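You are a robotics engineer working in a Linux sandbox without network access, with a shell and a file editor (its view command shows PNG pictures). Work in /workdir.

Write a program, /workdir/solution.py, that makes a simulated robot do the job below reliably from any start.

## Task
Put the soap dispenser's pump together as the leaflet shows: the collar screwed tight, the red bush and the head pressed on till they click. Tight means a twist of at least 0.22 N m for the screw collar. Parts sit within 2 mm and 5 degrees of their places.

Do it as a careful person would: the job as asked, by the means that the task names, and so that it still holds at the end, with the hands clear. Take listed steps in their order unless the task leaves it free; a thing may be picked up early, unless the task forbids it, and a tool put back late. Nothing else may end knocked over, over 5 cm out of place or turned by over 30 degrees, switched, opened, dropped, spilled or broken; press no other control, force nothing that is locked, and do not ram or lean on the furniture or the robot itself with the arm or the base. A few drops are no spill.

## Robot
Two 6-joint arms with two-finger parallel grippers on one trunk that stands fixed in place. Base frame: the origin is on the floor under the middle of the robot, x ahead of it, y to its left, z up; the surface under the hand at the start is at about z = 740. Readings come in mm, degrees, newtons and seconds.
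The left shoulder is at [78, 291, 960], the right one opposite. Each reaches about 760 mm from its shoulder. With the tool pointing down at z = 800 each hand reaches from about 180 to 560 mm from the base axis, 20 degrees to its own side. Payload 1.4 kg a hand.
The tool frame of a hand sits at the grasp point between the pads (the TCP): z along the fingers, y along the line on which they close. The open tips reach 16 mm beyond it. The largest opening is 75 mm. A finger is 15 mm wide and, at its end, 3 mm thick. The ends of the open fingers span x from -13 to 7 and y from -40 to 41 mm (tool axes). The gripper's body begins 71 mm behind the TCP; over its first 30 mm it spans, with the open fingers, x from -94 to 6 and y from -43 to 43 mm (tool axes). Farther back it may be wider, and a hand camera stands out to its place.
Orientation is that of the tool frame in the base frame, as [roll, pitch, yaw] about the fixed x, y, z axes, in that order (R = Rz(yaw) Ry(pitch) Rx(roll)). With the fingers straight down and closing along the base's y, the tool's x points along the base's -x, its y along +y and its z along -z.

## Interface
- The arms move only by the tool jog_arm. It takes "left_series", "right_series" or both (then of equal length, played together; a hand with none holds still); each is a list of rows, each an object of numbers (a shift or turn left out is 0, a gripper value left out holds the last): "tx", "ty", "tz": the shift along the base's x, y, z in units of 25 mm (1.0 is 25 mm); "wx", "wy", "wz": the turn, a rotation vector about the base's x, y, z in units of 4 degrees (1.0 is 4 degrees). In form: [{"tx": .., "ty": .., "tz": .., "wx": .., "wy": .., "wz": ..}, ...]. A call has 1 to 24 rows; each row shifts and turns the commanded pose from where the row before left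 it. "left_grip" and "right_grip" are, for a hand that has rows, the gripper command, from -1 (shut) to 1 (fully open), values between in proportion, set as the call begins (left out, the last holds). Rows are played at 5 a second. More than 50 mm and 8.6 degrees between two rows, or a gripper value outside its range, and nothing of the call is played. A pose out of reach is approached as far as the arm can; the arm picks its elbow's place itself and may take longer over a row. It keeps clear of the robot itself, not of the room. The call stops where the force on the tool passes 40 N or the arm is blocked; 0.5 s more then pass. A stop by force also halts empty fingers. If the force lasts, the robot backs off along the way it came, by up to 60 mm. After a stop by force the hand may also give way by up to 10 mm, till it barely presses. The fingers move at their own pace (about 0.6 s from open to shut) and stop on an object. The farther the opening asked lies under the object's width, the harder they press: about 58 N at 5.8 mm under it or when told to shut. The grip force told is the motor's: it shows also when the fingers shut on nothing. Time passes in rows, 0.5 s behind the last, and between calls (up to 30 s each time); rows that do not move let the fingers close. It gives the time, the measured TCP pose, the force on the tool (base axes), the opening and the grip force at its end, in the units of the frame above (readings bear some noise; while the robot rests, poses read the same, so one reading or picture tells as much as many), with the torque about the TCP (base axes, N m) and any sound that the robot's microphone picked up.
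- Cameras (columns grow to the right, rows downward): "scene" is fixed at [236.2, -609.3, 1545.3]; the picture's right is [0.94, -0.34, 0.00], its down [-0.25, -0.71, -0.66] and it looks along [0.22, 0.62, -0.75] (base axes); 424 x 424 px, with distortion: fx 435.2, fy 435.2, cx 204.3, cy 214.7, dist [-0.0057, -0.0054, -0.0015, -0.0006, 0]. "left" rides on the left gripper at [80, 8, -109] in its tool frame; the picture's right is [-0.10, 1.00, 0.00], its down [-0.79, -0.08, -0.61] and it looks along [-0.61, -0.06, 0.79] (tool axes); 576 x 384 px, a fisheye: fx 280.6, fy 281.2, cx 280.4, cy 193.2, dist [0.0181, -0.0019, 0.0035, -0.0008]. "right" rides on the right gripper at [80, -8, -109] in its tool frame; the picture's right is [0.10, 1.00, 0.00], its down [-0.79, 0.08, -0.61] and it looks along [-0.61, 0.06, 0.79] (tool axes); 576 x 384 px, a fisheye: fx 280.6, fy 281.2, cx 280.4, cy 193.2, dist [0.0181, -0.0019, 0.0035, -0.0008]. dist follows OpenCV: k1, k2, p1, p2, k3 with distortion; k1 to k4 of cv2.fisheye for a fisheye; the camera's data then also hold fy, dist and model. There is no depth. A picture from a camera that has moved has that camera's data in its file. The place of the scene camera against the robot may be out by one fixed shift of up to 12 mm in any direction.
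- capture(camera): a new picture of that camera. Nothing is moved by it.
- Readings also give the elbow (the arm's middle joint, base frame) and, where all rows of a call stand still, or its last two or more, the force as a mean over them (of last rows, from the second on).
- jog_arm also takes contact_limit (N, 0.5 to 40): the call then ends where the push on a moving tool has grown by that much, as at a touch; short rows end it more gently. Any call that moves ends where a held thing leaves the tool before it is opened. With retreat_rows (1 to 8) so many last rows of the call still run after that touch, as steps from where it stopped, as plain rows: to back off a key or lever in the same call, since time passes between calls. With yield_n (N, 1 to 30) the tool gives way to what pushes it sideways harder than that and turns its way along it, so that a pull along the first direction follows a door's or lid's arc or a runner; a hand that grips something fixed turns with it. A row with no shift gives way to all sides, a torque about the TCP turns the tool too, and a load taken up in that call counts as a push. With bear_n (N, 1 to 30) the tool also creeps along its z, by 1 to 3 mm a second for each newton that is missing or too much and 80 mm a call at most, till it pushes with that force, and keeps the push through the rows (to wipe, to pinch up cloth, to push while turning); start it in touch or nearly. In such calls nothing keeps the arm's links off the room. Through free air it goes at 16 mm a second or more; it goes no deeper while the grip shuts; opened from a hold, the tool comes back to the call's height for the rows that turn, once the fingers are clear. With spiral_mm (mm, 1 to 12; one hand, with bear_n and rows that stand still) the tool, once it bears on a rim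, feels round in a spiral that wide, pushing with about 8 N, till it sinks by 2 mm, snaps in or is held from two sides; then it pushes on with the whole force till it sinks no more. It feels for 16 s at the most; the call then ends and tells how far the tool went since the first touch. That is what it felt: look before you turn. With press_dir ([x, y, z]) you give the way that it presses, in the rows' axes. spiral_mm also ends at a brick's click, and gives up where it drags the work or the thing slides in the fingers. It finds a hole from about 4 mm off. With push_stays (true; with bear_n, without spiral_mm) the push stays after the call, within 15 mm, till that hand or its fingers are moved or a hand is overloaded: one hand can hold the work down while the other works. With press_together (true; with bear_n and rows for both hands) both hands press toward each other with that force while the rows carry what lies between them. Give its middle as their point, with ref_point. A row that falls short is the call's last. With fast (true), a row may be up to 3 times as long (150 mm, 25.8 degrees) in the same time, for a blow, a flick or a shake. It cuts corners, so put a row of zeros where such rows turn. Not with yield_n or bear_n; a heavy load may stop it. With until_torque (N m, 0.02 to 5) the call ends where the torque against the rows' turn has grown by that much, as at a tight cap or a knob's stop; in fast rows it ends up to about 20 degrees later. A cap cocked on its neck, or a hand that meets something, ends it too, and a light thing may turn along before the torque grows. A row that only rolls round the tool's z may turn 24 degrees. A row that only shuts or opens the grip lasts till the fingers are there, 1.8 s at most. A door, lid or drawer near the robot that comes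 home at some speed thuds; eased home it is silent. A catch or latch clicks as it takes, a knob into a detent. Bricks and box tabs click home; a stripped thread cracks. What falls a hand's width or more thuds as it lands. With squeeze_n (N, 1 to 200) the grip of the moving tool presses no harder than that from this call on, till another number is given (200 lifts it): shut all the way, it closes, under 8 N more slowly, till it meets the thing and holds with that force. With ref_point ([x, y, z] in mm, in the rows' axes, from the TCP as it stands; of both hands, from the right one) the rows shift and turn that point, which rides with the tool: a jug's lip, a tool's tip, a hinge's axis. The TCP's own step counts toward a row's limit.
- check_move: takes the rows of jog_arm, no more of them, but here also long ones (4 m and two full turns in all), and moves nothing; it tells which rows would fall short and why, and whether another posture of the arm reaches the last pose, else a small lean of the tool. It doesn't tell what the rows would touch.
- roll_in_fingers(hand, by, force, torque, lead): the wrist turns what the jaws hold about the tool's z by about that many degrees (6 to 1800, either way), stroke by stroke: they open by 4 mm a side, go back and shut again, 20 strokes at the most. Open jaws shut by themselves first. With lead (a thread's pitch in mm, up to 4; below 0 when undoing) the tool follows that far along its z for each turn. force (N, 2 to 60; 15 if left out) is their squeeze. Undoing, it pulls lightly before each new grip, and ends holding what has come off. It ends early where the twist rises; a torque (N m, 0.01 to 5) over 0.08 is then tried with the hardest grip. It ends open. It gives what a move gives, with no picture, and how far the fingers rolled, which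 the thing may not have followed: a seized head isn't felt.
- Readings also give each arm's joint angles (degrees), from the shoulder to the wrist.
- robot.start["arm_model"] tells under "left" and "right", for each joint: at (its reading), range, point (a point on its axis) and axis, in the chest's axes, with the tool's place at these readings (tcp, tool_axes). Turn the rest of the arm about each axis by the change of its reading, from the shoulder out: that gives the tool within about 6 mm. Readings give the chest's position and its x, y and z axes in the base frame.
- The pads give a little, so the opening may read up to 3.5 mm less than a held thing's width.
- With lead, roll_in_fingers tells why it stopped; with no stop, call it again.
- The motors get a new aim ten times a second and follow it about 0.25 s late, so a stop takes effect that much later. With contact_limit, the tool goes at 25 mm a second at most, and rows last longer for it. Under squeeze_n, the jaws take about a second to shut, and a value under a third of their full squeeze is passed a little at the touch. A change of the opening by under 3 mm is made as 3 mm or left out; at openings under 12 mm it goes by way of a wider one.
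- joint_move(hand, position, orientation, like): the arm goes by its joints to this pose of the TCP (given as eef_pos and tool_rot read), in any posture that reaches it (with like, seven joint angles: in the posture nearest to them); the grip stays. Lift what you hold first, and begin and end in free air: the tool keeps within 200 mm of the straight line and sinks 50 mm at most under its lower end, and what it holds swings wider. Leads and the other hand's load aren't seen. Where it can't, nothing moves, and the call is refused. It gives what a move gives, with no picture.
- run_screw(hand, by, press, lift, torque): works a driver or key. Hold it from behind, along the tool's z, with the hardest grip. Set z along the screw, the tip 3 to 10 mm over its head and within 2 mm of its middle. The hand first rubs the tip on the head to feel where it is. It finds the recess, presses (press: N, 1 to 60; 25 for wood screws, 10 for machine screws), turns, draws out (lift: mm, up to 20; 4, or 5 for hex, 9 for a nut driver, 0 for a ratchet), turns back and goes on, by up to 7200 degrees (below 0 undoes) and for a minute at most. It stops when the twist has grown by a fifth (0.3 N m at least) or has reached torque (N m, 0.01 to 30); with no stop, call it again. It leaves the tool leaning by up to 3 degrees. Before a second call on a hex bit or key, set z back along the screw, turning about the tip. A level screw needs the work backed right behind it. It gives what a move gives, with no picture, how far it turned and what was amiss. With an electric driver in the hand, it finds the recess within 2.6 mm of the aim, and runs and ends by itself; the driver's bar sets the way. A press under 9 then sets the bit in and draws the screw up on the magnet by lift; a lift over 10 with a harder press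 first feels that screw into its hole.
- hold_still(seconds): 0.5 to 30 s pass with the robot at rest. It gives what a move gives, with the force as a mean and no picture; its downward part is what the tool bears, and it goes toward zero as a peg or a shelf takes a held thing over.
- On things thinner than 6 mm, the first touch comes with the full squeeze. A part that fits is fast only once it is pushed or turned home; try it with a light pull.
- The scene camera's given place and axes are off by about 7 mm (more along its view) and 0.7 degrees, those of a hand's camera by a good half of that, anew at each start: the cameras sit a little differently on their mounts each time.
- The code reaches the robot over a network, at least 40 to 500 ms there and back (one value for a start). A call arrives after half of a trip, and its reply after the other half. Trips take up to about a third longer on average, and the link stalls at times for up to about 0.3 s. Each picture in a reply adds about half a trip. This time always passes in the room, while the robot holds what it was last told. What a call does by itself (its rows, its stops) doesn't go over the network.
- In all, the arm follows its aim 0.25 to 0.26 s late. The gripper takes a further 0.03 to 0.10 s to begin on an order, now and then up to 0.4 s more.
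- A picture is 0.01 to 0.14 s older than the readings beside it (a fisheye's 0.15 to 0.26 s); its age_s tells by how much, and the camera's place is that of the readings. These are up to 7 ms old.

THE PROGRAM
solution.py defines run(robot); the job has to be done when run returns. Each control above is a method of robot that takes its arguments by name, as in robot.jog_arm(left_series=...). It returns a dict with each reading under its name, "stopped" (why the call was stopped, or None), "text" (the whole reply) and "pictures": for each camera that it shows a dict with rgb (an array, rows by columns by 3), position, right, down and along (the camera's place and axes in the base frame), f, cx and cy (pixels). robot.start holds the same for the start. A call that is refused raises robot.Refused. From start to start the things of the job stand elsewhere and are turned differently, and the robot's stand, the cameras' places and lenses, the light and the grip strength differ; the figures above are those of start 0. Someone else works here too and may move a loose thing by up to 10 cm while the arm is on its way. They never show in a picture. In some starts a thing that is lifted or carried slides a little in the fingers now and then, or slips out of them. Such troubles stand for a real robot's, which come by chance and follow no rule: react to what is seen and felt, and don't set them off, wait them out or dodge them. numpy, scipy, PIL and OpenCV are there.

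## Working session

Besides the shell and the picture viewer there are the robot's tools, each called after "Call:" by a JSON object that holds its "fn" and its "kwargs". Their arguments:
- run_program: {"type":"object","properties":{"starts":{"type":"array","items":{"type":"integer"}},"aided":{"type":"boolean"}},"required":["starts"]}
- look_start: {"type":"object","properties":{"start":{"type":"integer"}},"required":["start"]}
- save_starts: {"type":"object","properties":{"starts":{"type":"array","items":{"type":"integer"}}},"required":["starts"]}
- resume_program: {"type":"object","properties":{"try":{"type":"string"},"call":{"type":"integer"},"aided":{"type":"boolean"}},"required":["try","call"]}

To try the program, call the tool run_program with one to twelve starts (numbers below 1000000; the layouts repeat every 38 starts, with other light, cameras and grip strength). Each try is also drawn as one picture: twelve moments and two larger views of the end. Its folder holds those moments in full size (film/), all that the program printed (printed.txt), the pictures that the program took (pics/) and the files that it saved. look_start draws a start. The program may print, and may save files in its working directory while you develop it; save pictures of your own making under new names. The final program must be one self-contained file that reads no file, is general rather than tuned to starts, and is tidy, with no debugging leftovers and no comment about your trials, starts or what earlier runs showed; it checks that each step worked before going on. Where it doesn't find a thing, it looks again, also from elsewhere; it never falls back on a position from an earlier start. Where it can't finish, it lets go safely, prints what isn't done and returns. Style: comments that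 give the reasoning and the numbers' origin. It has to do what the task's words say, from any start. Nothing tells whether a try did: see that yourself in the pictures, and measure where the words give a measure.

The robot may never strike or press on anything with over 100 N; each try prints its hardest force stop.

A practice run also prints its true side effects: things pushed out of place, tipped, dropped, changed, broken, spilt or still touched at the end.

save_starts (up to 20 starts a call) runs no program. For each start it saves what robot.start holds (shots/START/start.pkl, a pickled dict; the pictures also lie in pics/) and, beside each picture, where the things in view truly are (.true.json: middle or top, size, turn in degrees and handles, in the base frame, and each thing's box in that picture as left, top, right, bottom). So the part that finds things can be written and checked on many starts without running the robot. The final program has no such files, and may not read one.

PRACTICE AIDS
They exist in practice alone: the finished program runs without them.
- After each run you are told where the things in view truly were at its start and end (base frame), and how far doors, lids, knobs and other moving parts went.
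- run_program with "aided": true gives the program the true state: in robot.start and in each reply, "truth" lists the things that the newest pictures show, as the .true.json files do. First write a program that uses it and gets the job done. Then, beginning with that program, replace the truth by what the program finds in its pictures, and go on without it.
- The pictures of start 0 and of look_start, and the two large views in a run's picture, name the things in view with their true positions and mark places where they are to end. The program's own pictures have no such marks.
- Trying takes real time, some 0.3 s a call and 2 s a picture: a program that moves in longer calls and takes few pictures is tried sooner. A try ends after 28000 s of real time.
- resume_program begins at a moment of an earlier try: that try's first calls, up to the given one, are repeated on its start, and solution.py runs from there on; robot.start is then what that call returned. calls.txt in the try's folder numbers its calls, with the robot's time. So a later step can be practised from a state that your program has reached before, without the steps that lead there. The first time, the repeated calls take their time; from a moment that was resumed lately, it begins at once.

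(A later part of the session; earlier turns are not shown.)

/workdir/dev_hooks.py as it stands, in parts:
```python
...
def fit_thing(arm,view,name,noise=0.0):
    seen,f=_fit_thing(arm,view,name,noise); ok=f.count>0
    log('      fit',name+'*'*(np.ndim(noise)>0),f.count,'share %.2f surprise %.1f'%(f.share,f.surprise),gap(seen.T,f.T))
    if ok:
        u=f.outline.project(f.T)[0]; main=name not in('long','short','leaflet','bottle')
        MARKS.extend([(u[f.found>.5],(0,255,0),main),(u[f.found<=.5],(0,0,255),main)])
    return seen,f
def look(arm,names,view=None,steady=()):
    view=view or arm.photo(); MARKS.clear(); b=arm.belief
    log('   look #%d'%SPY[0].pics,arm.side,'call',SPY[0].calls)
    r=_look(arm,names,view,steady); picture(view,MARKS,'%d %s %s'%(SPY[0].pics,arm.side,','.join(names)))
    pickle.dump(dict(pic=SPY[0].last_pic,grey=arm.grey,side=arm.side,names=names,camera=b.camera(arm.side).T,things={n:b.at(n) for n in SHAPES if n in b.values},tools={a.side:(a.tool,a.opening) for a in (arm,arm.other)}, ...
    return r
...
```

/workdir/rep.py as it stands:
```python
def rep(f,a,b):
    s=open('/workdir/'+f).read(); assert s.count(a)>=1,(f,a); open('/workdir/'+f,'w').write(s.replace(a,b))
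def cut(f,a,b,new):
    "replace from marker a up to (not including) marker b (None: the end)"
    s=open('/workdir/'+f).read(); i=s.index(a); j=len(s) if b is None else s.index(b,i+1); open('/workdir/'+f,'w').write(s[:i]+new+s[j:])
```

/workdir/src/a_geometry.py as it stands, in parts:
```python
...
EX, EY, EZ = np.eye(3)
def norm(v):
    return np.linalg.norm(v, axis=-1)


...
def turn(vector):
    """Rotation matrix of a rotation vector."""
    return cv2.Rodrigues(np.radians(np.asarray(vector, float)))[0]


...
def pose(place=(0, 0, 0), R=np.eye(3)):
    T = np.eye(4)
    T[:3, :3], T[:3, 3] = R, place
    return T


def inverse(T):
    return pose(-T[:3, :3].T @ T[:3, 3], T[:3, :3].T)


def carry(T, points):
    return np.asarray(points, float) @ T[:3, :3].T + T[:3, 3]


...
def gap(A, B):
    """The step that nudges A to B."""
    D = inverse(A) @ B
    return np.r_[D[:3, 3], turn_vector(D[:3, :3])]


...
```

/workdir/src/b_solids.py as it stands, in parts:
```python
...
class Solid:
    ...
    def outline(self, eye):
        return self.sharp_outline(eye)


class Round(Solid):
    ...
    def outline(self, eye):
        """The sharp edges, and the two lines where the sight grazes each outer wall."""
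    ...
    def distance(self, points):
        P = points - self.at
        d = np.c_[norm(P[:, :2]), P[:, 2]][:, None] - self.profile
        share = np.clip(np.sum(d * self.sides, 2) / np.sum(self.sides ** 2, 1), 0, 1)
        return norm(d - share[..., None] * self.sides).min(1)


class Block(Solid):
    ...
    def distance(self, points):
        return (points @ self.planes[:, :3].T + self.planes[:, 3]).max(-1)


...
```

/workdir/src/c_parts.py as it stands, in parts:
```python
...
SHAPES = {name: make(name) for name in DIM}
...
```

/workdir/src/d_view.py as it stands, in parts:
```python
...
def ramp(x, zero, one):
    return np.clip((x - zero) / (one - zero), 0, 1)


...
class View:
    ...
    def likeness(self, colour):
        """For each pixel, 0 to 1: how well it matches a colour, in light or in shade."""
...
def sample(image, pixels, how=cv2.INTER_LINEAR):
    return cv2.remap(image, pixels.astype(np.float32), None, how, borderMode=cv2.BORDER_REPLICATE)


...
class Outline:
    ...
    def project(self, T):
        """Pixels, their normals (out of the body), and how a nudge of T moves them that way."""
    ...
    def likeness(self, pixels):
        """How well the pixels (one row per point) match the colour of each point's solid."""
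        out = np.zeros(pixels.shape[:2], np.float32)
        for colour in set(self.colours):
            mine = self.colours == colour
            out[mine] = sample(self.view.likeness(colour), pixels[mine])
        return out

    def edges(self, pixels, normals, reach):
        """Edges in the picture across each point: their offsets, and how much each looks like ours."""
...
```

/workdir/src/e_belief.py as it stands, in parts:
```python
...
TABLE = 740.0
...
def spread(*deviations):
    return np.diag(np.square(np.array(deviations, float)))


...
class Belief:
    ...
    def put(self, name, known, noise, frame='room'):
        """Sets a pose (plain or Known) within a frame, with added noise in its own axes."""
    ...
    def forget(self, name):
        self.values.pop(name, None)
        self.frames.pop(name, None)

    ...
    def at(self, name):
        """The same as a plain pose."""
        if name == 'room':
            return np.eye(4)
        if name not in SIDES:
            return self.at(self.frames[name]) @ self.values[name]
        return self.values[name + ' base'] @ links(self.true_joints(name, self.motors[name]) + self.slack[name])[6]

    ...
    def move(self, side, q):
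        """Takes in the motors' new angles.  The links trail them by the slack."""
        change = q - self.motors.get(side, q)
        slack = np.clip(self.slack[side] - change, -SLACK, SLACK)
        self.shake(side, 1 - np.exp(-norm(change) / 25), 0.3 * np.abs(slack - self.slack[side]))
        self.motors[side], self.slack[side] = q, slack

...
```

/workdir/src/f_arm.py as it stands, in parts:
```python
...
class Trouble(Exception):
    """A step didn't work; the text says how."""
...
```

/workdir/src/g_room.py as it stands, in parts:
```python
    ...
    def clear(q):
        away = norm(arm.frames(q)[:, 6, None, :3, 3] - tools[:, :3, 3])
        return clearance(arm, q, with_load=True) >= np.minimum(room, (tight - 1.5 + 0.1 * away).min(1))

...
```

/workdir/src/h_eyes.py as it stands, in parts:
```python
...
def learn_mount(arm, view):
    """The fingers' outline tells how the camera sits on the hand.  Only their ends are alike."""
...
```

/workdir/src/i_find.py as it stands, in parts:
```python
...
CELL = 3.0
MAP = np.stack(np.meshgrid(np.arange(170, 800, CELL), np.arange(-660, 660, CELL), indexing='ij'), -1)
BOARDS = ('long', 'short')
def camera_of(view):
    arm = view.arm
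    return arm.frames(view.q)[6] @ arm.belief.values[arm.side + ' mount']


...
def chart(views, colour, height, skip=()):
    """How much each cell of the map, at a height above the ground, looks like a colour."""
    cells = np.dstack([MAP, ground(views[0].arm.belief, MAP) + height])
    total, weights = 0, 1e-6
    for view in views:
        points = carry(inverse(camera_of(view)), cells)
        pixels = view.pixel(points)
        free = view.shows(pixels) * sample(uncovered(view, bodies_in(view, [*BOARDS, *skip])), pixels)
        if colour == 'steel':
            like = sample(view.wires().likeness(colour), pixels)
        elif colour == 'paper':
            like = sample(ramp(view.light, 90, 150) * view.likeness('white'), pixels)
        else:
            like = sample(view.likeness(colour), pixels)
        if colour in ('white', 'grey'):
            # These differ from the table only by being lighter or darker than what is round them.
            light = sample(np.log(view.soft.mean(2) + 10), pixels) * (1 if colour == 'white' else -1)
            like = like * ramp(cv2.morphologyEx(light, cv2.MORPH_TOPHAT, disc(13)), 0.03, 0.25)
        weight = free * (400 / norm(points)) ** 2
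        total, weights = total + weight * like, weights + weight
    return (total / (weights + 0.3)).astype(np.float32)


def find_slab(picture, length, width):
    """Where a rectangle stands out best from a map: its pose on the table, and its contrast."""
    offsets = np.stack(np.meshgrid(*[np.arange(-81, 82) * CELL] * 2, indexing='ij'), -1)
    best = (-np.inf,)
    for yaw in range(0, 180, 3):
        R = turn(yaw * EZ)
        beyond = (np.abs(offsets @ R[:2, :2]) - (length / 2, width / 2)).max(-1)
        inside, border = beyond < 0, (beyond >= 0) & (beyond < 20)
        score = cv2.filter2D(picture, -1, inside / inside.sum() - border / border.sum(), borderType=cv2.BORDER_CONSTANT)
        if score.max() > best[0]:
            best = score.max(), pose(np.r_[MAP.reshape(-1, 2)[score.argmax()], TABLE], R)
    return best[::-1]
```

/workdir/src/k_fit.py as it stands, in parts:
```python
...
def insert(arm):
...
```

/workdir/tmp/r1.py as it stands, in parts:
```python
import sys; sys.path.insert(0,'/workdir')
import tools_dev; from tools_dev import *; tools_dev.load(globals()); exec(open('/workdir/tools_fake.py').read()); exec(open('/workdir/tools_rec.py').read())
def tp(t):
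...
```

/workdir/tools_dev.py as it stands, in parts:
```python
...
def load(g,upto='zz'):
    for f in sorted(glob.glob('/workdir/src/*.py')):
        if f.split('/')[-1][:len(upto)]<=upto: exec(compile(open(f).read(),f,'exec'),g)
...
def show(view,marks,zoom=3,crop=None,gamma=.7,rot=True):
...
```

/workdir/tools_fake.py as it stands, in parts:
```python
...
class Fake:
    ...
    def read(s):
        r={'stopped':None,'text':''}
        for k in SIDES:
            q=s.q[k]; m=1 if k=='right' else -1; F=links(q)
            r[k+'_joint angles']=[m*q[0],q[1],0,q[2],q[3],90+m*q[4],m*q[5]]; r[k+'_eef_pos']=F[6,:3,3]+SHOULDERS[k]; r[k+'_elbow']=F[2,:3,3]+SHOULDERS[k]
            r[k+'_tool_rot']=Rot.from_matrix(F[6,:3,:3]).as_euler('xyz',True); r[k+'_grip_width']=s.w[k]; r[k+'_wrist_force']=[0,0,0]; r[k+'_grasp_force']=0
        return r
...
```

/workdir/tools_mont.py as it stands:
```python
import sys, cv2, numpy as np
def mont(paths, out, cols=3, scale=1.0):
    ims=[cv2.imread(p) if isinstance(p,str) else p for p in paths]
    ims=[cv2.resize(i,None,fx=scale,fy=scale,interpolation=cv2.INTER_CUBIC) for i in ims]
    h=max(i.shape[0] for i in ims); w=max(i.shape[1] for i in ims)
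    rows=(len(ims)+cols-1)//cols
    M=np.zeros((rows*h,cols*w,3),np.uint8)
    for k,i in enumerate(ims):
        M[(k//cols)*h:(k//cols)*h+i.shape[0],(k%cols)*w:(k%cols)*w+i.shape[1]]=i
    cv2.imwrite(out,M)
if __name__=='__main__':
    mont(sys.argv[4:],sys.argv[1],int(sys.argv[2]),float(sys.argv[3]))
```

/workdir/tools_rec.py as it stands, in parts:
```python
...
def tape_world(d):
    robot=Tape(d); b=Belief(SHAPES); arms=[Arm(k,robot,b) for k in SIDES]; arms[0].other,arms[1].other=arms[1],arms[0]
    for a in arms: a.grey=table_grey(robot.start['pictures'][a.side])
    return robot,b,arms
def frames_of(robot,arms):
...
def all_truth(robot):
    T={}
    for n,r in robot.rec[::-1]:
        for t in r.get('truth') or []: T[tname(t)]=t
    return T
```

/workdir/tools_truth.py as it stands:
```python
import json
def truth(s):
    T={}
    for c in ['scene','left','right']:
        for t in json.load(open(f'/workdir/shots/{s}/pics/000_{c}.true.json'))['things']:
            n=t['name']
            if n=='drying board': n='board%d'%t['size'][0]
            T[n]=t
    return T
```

View /workdir/tmp/m.png

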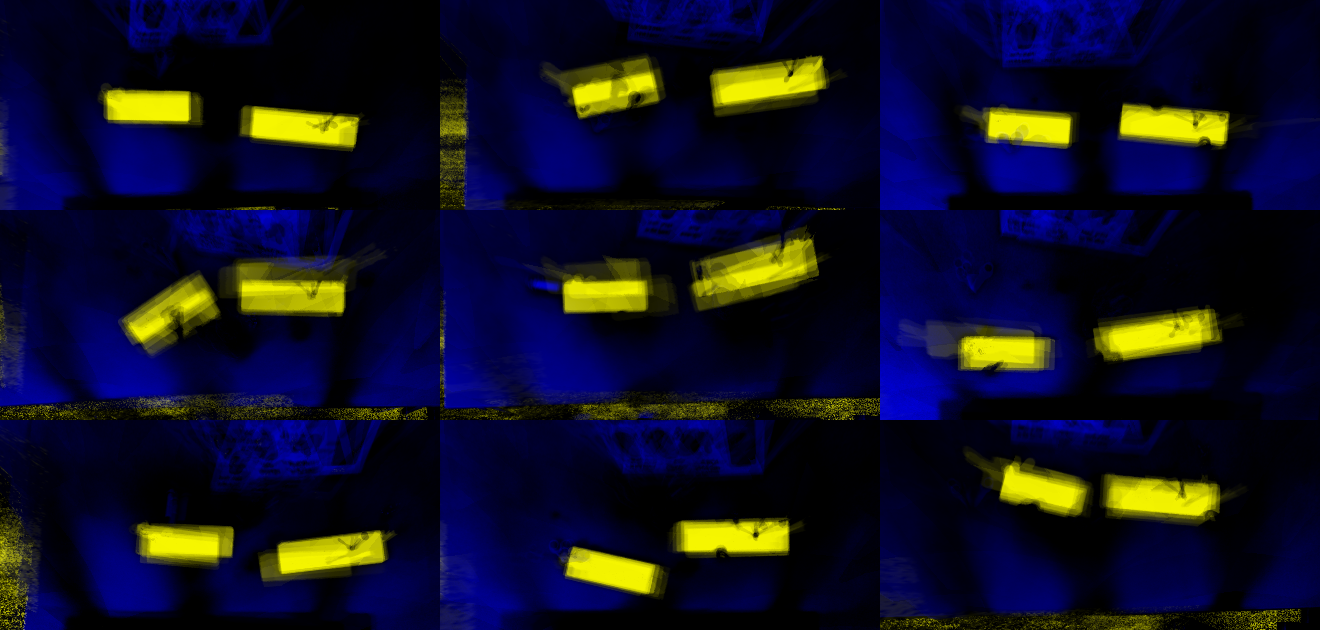

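```bash
cd /workdir && python3 - <<'E'
from rep import *
rep('src/i_find.py',"""        elif colour == 'paper':
            like = sample(ramp(view.light, 90, 150) * view.likeness('white'), pixels)
""","")
cut('src/i_find.py',"def find_slab",None,'''def find_slab(picture, length, width):
    """The pose on the table in which a rectangle stands out best from a map, and its contrast."""
    coarse = cv2.blur(picture, (2, 2))[::2, ::2]
    offsets = np.stack(np.meshgrid(*[np.arange(-41, 42) * 2 * CELL] * 2, indexing='ij'), -1)
    best = (-np.inf,)
    for yaw in range(0, 180, 3):
        R = turn(yaw * EZ)
        beyond = (np.abs(offsets @ R[:2, :2]) - (length / 2, width / 2)).max(-1)
        inside, border = beyond < 0, (beyond >= 0) & (beyond < 24)
        score = cv2.filter2D(coarse, -1, inside / inside.sum() - border / border.sum(), borderType=cv2.BORDER_REPLICATE)
        if score.max() > best[0]:
            best = score.max(), pose(np.r_[MAP[::2, ::2].reshape(-1, 2)[score.argmax()], TABLE], R)
    return best[::-1]


def find_boards(arms, views):
    """Finds the two boards, and learns the arms' errors from how each picture shows them."""
    belief, now = arms[0].belief, [arm.q for arm in arms]
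    wood, slabs = chart(views, 'wood', 12), []
    for _ in BOARDS:
        T, contrast = find_slab(wood, 290, 88)
        if contrast < 0.2:
            raise Trouble('the drying boards are not to be found')
        wood *= SHAPES['long'][0].distance(carry(inverse(T), np.insert(MAP, 2, TABLE + 6, -1))) > 15
        slabs.append([T, T @ pose(R=turn(180 * EZ))])

    def support(name, T):
        belief.put(name, T, spread(25, 25, 0.1, 0.1, 0.1, 3))
        found = []
        for view in sorted(views, key=lambda view: norm((camera_of(view) - T)[:2, 3] + (250, 0)))[:5]:
            belief.move(view.arm.side, view.q)
            fit = fit_thing(view.arm, view, name)[1]
            found.append((fit.share * fit.count, fit.count + 1))
        belief.forget(name)
        return np.divide(*np.sum(found, 0))

    # Which is which, and which way round, shows in how much of the outline lies on edges.
    shares = np.array([[[support(name, T) for T in slab] for slab in slabs] for name in BOARDS])
    log('boards', shares.reshape(2, -1))
    order = (0, 1) if np.trace(shares.max(2)) > np.trace(shares.max(2)[::-1]) else (1, 0)
    for name, mine, k in zip(BOARDS, shares, order):
        belief.put(name, slabs[k][mine[k].argmax()], spread(25, 25, 0.1, 0.1, 0.1, 3))
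    for view in views:
        belief.move(view.arm.side, view.q)
        look(view.arm, BOARDS, view, steady=BOARDS)
    for arm, q in zip(arms, now):
        belief.move(arm.side, q)


def find_leaflet(views):
    """Its print is full of thin lines, like the spring.  The map shows them behind its lower edge."""
    T, contrast = find_slab(chart(views, 'steel', 0), 420, 60)
    if T[0, 1] > 0:
        T = T @ pose(R=turn(180 * EZ))
    log('leaflet', contrast)
    return T @ pose((0, 30, 0), turn(-90 * EZ))
''')
E
cat > tmp/f1.py <<'E'
import sys; sys.path.insert(0,'/workdir')
import tools_dev; from tools_dev import *; tools_dev.load(globals()); exec(open('/workdir/tools_fake.py').read()); exec(open('/workdir/tools_rec.py').read())
from tools_mont import mont
ims=[]; yaw=lambda P:np.degrees(np.arctan2(P[1,0],P[0,0]))
log=lambda *a:print(*[str(x).replace('\n','') for x in a],end=' ')
for d in sorted(glob.glob('/workdir/runs/0[34][90]_start*'))[int(sys.argv[1])::2]:
    if '030_' in d: continue
    robot,b,arms=tape_world(d); T=all_truth(robot); views=[]; print(d[-8:],end=' ')
    for a,v,tag,_ in frames_of(robot,arms):
        if tag in('start','survey'): learn_mount(a,v); views.append(v)
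        else: break
    t0=time.time(); find_boards(arms,views); t1=time.time(); P=find_leaflet(views)
    m=chart(views,'wood',0); p=chart(views,'steel',0)
    ims.append((255*np.dstack([p,m,m])[::-1,::-1]).astype(np.uint8))
    print('%.1f'%(t1-t0),*[(b.at(n)[:2,3]-T[n]['centre'][:2]).round().tolist()+[round((yaw(b.at(n))-T[n]['yaw']+180)%360-180)] for n in BOARDS],'leaf',(carry(P,[96,0,0])[:2]-T['leaflet']['centre'][:2]).round(),round((yaw(P)-90-T['leaflet']['yaw']+180)%360-180))
mont(ims,'/workdir/tmp/m%s.png'%sys.argv[1],3,1)
E
export OMP_NUM_THREADS=1; python3 tmp/f1.py 0 > tmp/o0 & python3 tmp/f1.py 1 > tmp/o1; wait; cat tmp/o0 tmp/o1
```

```text
9_start1 boards [[0.68 0.86 0.48 0.53] [0.68 0.68 0.72 0.92]] leaflet 0.30483314 12.3 [-8.0, -3.0, 0] [-5.0, -2.0, 0] leaf [-11.  18.] -1
_start11 boards [[0.83 0.92 0.53 0.46] [0.76 0.75 0.65 0.84]] leaflet 0.296136 12.4 [3.0, 5.0, 0] [1.0, 6.0, -1] leaf [ 5. 36.] 0
_start13 boards [[0.67 0.68 0.72 0.83] [0.84 0.91 0.64 0.59]] leaflet 0.26824608 11.5 [-9.0, -6.0, 0] [-5.0, -4.0, 0] leaf [-7. -4.] -2
_start19 boards [[0.71 0.71 0.78 0.88] [0.85 0.97 0.66 0.66]] leaflet 0.30749804 11.9 [-1.0, -4.0, 0] [1.0, -1.0, 0] leaf [-2. 20.] -1
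_start22 boards [[0.75 0.81 0.59 0.58] [0.67 0.63 0.76 0.93]] leaflet 0.16232382 13.4 [22.0, 9.0, 0] [20.0, 9.0, 0] leaf [23. 48.] 4
9_start6 boards [[0.81 0.9  0.62 0.59] [0.71 0.71 0.8  0.93]] leaflet 0.31316805 13.8 [-1.0, -2.0, 0] [1.0, -0.0, 0] leaf [-8. 10.] -1
0_start2 boards [[0.83 0.9  0.59 0.63] [0.75 0.74 0.79 0.96]] leaflet 0.31331933 12.7 [3.0, -0.0, 0] [1.0, 1.0, 0] leaf [-3. 31.] 0
_start29 boards [[0.78 0.9  0.5  0.54] [0.66 0.69 0.75 0.89]] leaflet 0.30982205 16.0 [-2.0, -4.0, -1] [3.0, -2.0, -1] leaf [-3. 26.] 0
_start33 boards [[0.69 0.67 0.77 0.89] [0.83 0.97 0.61 0.6 ]] leaflet 0.2780395 13.7 [-2.0, -5.0, 0] [2.0, -1.0, -1] leaf [-5. 19.] -3
0_start5 boards [[0.72 0.81 0.64 0.58] [0.58 0.57 0.78 0.8 ]] leaflet 0.25404865 14.1 [1.0, 5.0, 0] [-12.0, -12.0, 2] leaf [-6. 55.] 1
_start60 boards [[0.78 0.86 0.65 0.64] [0.67 0.66 0.83 0.98]] leaflet 0.24679719 13.2 [2.0, -3.0, -1] [7.0, -3.0, -1] leaf [-0. 17.] -2
0_start9 boards [[0.57 0.56 0.72 0.84] [0.77 0.91 0.58 0.59]] leaflet 0.26279166 12.1 [2.0, -3.0, 0] [3.0, -2.0, 0] leaf [ 4. 34.] 0
9_start0 boards [[0.53 0.57 0.82 0.91] [0.77 0.96 0.67 0.7 ]] leaflet 0.2224294 13.3 [3.0, 2.0, 0] [1.0, 4.0, 0] leaf [-3. 37.] -1
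_start10 boards [[0.57 0.61 0.73 0.85] [0.79 0.95 0.59 0.63]] leaflet 0.32862875 13.7 [1.0, 2.0, 0] [1.0, 5.0, 0] leaf [-6. 30.] -1
_start12 boards [[0.55 0.55 0.68 0.72] [0.73 0.91 0.66 0.67]] leaflet 0.19745056 11.4 [14.0, 12.0, 1] [3.0, 11.0, 1] leaf [28. 92.] 6
_start14 boards [[0.67 0.68 0.79 0.9 ] [0.8  0.94 0.7  0.7 ]] leaflet 0.28718346 14.6 [-3.0, -5.0, 0] [1.0, -5.0, -1] leaf [-3.  7.] -3
_start21 boards [[0.47 0.45 0.76 0.84] [0.62 0.82 0.72 0.72]] leaflet 0.2521643 12.1 [-10.0, 1.0, 0] [-9.0, 2.0, 0] leaf [-10.  39.] 1
9_start3 boards [[0.62 0.64 0.75 0.84] [0.81 0.96 0.65 0.69]] leaflet 0.3033652 12.2 [-3.0, 6.0, 0] [-6.0, 6.0, 0] leaf [-9. 25.] 1
_start15 boards [[0.57 0.6  0.69 0.81] [0.79 0.98 0.56 0.55]] leaflet 0.2966956 12.1 [1.0, -4.0, 0] [2.0, -2.0, 0] leaf [-4. 22.] 1
_start26 boards [[0.6  0.58 0.74 0.86] [0.75 0.9  0.65 0.68]] leaflet 0.30752575 16.1 [-4.0, -4.0, 0] [-2.0, -2.0, 0] leaf [-5.  9.] -1
_start32 boards [[0.6  0.57 0.8  0.88] [0.82 0.97 0.74 0.7 ]] leaflet 0.24398471 14.4 [-0.0, -1.0, 0] [-0.0, 0.0, 0] leaf [-2.  7.] -1
_start39 boards [[0.71 0.88 0.53 0.58] [0.69 0.66 0.76 0.93]] leaflet 0.28708592 12.3 [-8.0, -4.0, 0] [-5.0, -3.0, 0] leaf [-11.  12.] -1
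_start52 boards [[0.75 0.88 0.56 0.61] [0.6  0.61 0.76 0.88]] leaflet 0.24762492 13.1 [-2.0, -9.0, -1] [5.0, -8.0, -1] leaf [-3. -5.] -3
0_start7 boards [[0.62 0.62 0.76 0.82] [0.82 0.97 0.72 0.71]] leaflet 0.27709407 12.5 [3.0, 5.0, 1] [-4.0, 7.0, 1] leaf [-1. 27.] -1
```

View /workdir/tmp/m0.png

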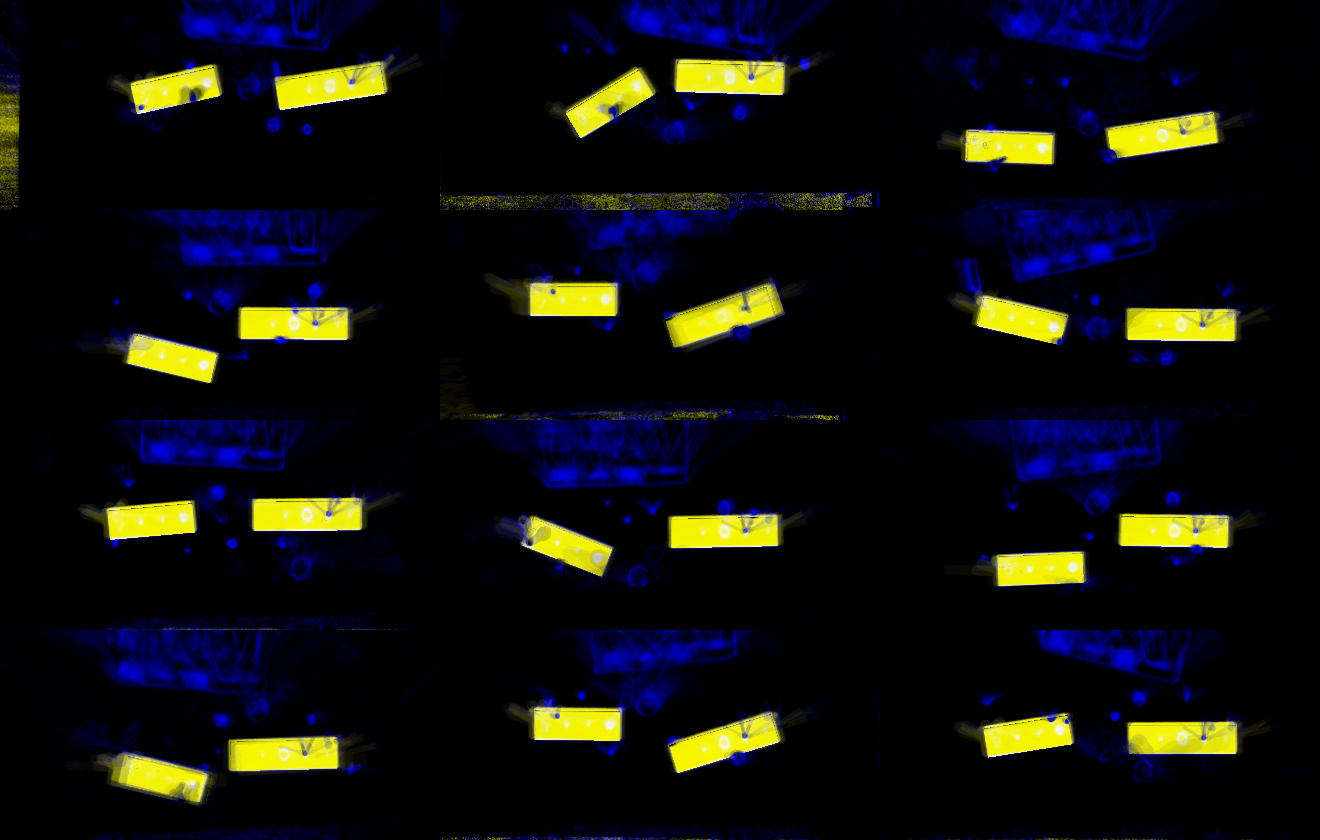

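```bash
cd /workdir && cat > tmp/f2.py <<'E'
import sys; sys.path.insert(0,'/workdir')
import tools_dev; from tools_dev import *; tools_dev.load(globals()); exec(open('/workdir/tools_fake.py').read()); exec(open('/workdir/tools_rec.py').read())
from tools_mont import mont
ims=[]; _l=look; _f=fit_thing; ON=[0]; M=[]
def fit_thing(arm,view,name,noise=0.):
    s,f=_f(arm,view,name,noise)
    if ON[0]:
        print('  ',name,'%d %.2f s%.1f'%(f.count,f.share,f.surprise),gap(s.T,f.T).round(0),end='')
        if f.count:
            u=f.outline.project(f.T)[0]; M.extend([(u[f.found>.5],(0,255,0)),(u[f.found<=.5],(0,0,255))])
    return s,f
def look(arm,names,view,steady=()):
    ON[0]=1; M.clear(); print(arm.side[0],end=''); _l(arm,names,view,steady); print(); ON[0]=0; ims.append(show(view,M,1))
for d in sys.argv[1:]:
    robot,b,arms=tape_world('/workdir/runs/'+d); T=all_truth(robot); views=[]
    for a,v,tag,_ in frames_of(robot,arms):
        if tag in('start','survey'): learn_mount(a,v); views.append(v)
        else: break
    find_boards(arms,views); print(b.values['left joints'][:6],b.values['right joints'][:6])
mont(ims[:14],'/workdir/tmp/m.png',3,.85)
E
export OMP_NUM_THREADS=1; python3 tmp/f2.py 039_start22 040_start5 039_start12
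```

```text
boards [[0.75 0.81 0.59 0.58]
 [0.67 0.63 0.76 0.93]]
l   long 177 0.91 s1.9 [ 3. -5.  2. -5. -0.  2.]   short 270 0.93 s2.7 [24. 47.  0.  0.  0.  1.]
r   long 466 0.83 s3.2 [-18. -19.  -4.  -3.   0.  -3.]   short 294 0.51 s2.9 [-3.  3. -0.  0. -0. -1.]
l   long 301 0.86 s1.9 [-1. -8. -2. -0. -0. -0.]   short 399 0.96 s2.1 [-2. -2.  0. -0.  0.  0.]
l   long 11 0.88 s1.1 [-0. -1. -1. -0.  0. -0.]   short 292 0.94 s1.9 [ 1. -1. -0.  0.  0. -0.]
l   long 49 0.85 s1.6 [ 3. -1.  3. -0. -0. -0.]   short 416 0.96 s3.5 [-0.  3.  1.  0. -0. -0.]
l   long 219 0.86 s1.3 [ 0. -1.  1. -0. -0.  0.]   short 472 0.98 s1.3 [ 0. -0. -1. -0.  0. -0.]
l   long 350 0.86 s2.1 [ 1. -0.  3. -0. -0. -0.]   short 270 0.97 s1.7 [-1.  0. -0. -0.  0. -0.]
l   long 356 0.80 s2.2 [-0. -1. -1. -0. -0.  0.]   short 393 0.95 s3.5 [-1. -1.  0.  0.  0.  0.]
r   long 505 0.68 s7.0 [15. -1.  0.  1. -1. -1.]   short 239 0.92 s8.6 [14. -4.  4.  2. -1.  1.]
r   long 481 0.54 s3.4 [  7.  -9. -12.  -2.  -1.   0.]   short 0 0.00 sinf [0. 0. 0. 0. 0. 0.]
r   long 474 0.64 s6.8 [ 25.  -7. -13.  -0.  -4.  -1.]   short 0 0.00 sinf [0. 0. 0. 0. 0. 0.]
r   long 589 0.53 s4.9 [-0. -6. -1.  0. -1. -0.]   short 201 0.94 s8.2 [18. -3.  1.  2. -0.  1.]
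r   long 430 0.82 s5.6 [ 8. -0. -1.  1. -1. -0.]   short 314 0.93 s8.8 [ 6. -1. 13.  1.  1.  1.]
r   long 532 0.77 s4.3 [-4. -1.  1. -0.  1.  0.]   short 163 0.65 s2.4 [ 0.  3.  1.  0.  0. -0.]
[ 0.5   0.65 -1.02 -4.    0.46  2.38] [-0.67 -0.17  0.28 -2.1   0.65 -2.94]
boards [[0.72 0.81 0.64 0.58]
 [0.58 0.57 0.78 0.8 ]]
l   long 443 0.88 s3.4 [-19.  -3.  -9.  -2.  -3.  -1.]   short 465 0.57 s8.5 [-34.   3.  17.  -1.   2.   2.]
r   long 569 0.88 s2.5 [23.  7.  4.  4. -2. -0.]   short 374 0.42 s2.5 [-23.  20.  -1.  -1.  -0.   0.]
l   long 280 0.90 s5.6 [ 10. -16.  -9.  -1.   0.   1.]   short 445 0.60 s5.5 [-13. -10. -11.  -3.   1.  -0.]
l   long 17 0.91 s3.2 [ 13. -24.   5.  -1.  -1.  -0.]   short 440 0.74 s8.0 [-11.  -8.   0.  -3.  -1.  -4.]
l   long 189 0.60 s4.2 [12. -2.  3. -2. -0.  1.]   short 398 0.71 s4.4 [ 20. -10.  -3.  -2.  -1.  -4.]
l   long 148 0.95 s6.0 [17. -1.  5. -1. -1.  1.]   short 138 0.86 s3.3 [ -4. -13.  -3.   0.   0.  -5.]
l   long 432 0.63 s4.6 [13. -3.  3. -0. -1.  0.]   short 37 0.97 s6.0 [  4. -11.   0.  -0.  -1.  -0.]
l   long 403 0.84 s4.2 [ 3.  0.  3. -0. -0.  1.]   short 486 0.78 s6.2 [-11.  -6.  -1.   1.   1.  -0.]
r   long 537 0.90 s1.8 [-1.  2. -0.  0.  0.  0.]   short 253 0.72 s8.8 [-8.  3.  4. -0.  1. -2.]
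r   long 483 0.92 s1.8 [-0. -1.  1.  0.  0. -0.]   short 16 1.00 s6.4 [-16.   1.   2.   0.   0.  -0.]
r   long 515 0.83 s4.8 [-1.  4. -0. -0. -0. -0.]   short 211 0.84 s8.9 [-15.  10.   3.  -0.  -0.  -2.]
r   long 488 0.87 s3.9 [-0.  2. -1. -0.  0. -0.]   short 164 0.59 s5.6 [-1.  2. -1.  0. -0. -2.]
r   long 197 0.99 s2.4 [-0.  2. -0. -0. -0. -0.]   short 388 0.70 s10.9 [-10.   4.   5.  -1.   1.  -2.]
r   long 574 0.89 s2.5 [-1. -1.  0.  0.  0.  0.]   short 337 0.63 s11.3 [-4.  3.  7. -0.  1. -2.]
[-1.52 -0.56 -0.99  2.87 -2.26 -4.06] [-0.33 -0.05 -0.98  2.79 -3.26 -2.99]
boards [[0.55 0.55 0.68 0.72]
 [0.73 0.91 0.66 0.67]]
l   long 179 0.95 s2.7 [-60. -21. -12.  -2.   1.  -5.]   short 152 0.89 s2.1 [-6. 35. -4.  0. -0.  3.]
r   long 132 0.79 s1.5 [ 32.  -3. -12.  -1.  -3.  -0.]   short 221 0.78 s5.4 [ 1. -9. -4.  0. -0.  1.]
l   long 248 0.88 s2.8 [ -2. -14.   1.  -1.  -0.   0.]   short 369 0.91 s1.8 [ 0. -2. -0.  0. -0.  0.]
l   long 0 0.00 sinf [0. 0. 0. 0. 0. 0.]   short 355 0.85 s2.5 [ 3.  1. -2. -0. -0. -0.]
l   long 17 0.76 s1.3 [ 1.  2.  2.  0. -0.  0.]   short 348 0.95 s3.0 [-1. -1.  2. -0.  0. -0.]
l   long 265 0.90 s1.5 [ 0. -2. -0. -0. -0.  0.]   short 447 0.94 s2.4 [ 2.  0. -1.  0. -0. -0.]
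l   long 325 0.90 s1.1 [-1. -1.  1. -0.  0. -0.]   short 476 0.94 s0.9 [ 0. -0. -1. -0. -0.  0.]
l   long 77 0.43 s1.6 [ 2. -2.  1. -0. -0. -0.]   short 359 0.89 s1.9 [ 2. -1. -0.  0. -0. -0.]
r   long 377 0.71 s5.1 [-9.  1. 12.  1. -1. -0.]   short 269 0.59 s3.4 [-1.  3.  6.  1.  0.  1.]
r   long 148 0.52 s3.7 [-7.  4.  1.  1.  1.  0.]   short 114 0.91 s5.2 [ -8. -18.  11.   0.   2.   2.]
r   long 528 0.67 s6.8 [ 2. -6.  9.  2. -2. -2.]   short 109 0.94 s5.4 [ -5. -15.   8.   2.   1.   2.]
r   long 482 0.75 s6.3 [-7.  0.  2.  3. -1. -1.]   short 293 0.84 s6.4 [-24. -12.  13.   2.   2.   1.]
r   long 511 0.64 s7.6 [-21.  -4. -11.   3.  -0.   0.]   short 271 0.84 s6.7 [-38.  -9.   9.   3.   2.   1.]
r   long 332 0.65 s3.2 [-22.  -8. -21.   0.   2.  -0.]   short 146 0.33 s1.3 [-1. -1.  2. -0.  0.  0.]
[ 1.16  0.54 -0.6  -0.93  0.48  1.9 ] [-0.13 -0.2  -0.17  4.71 -1.51 -1.09]
```

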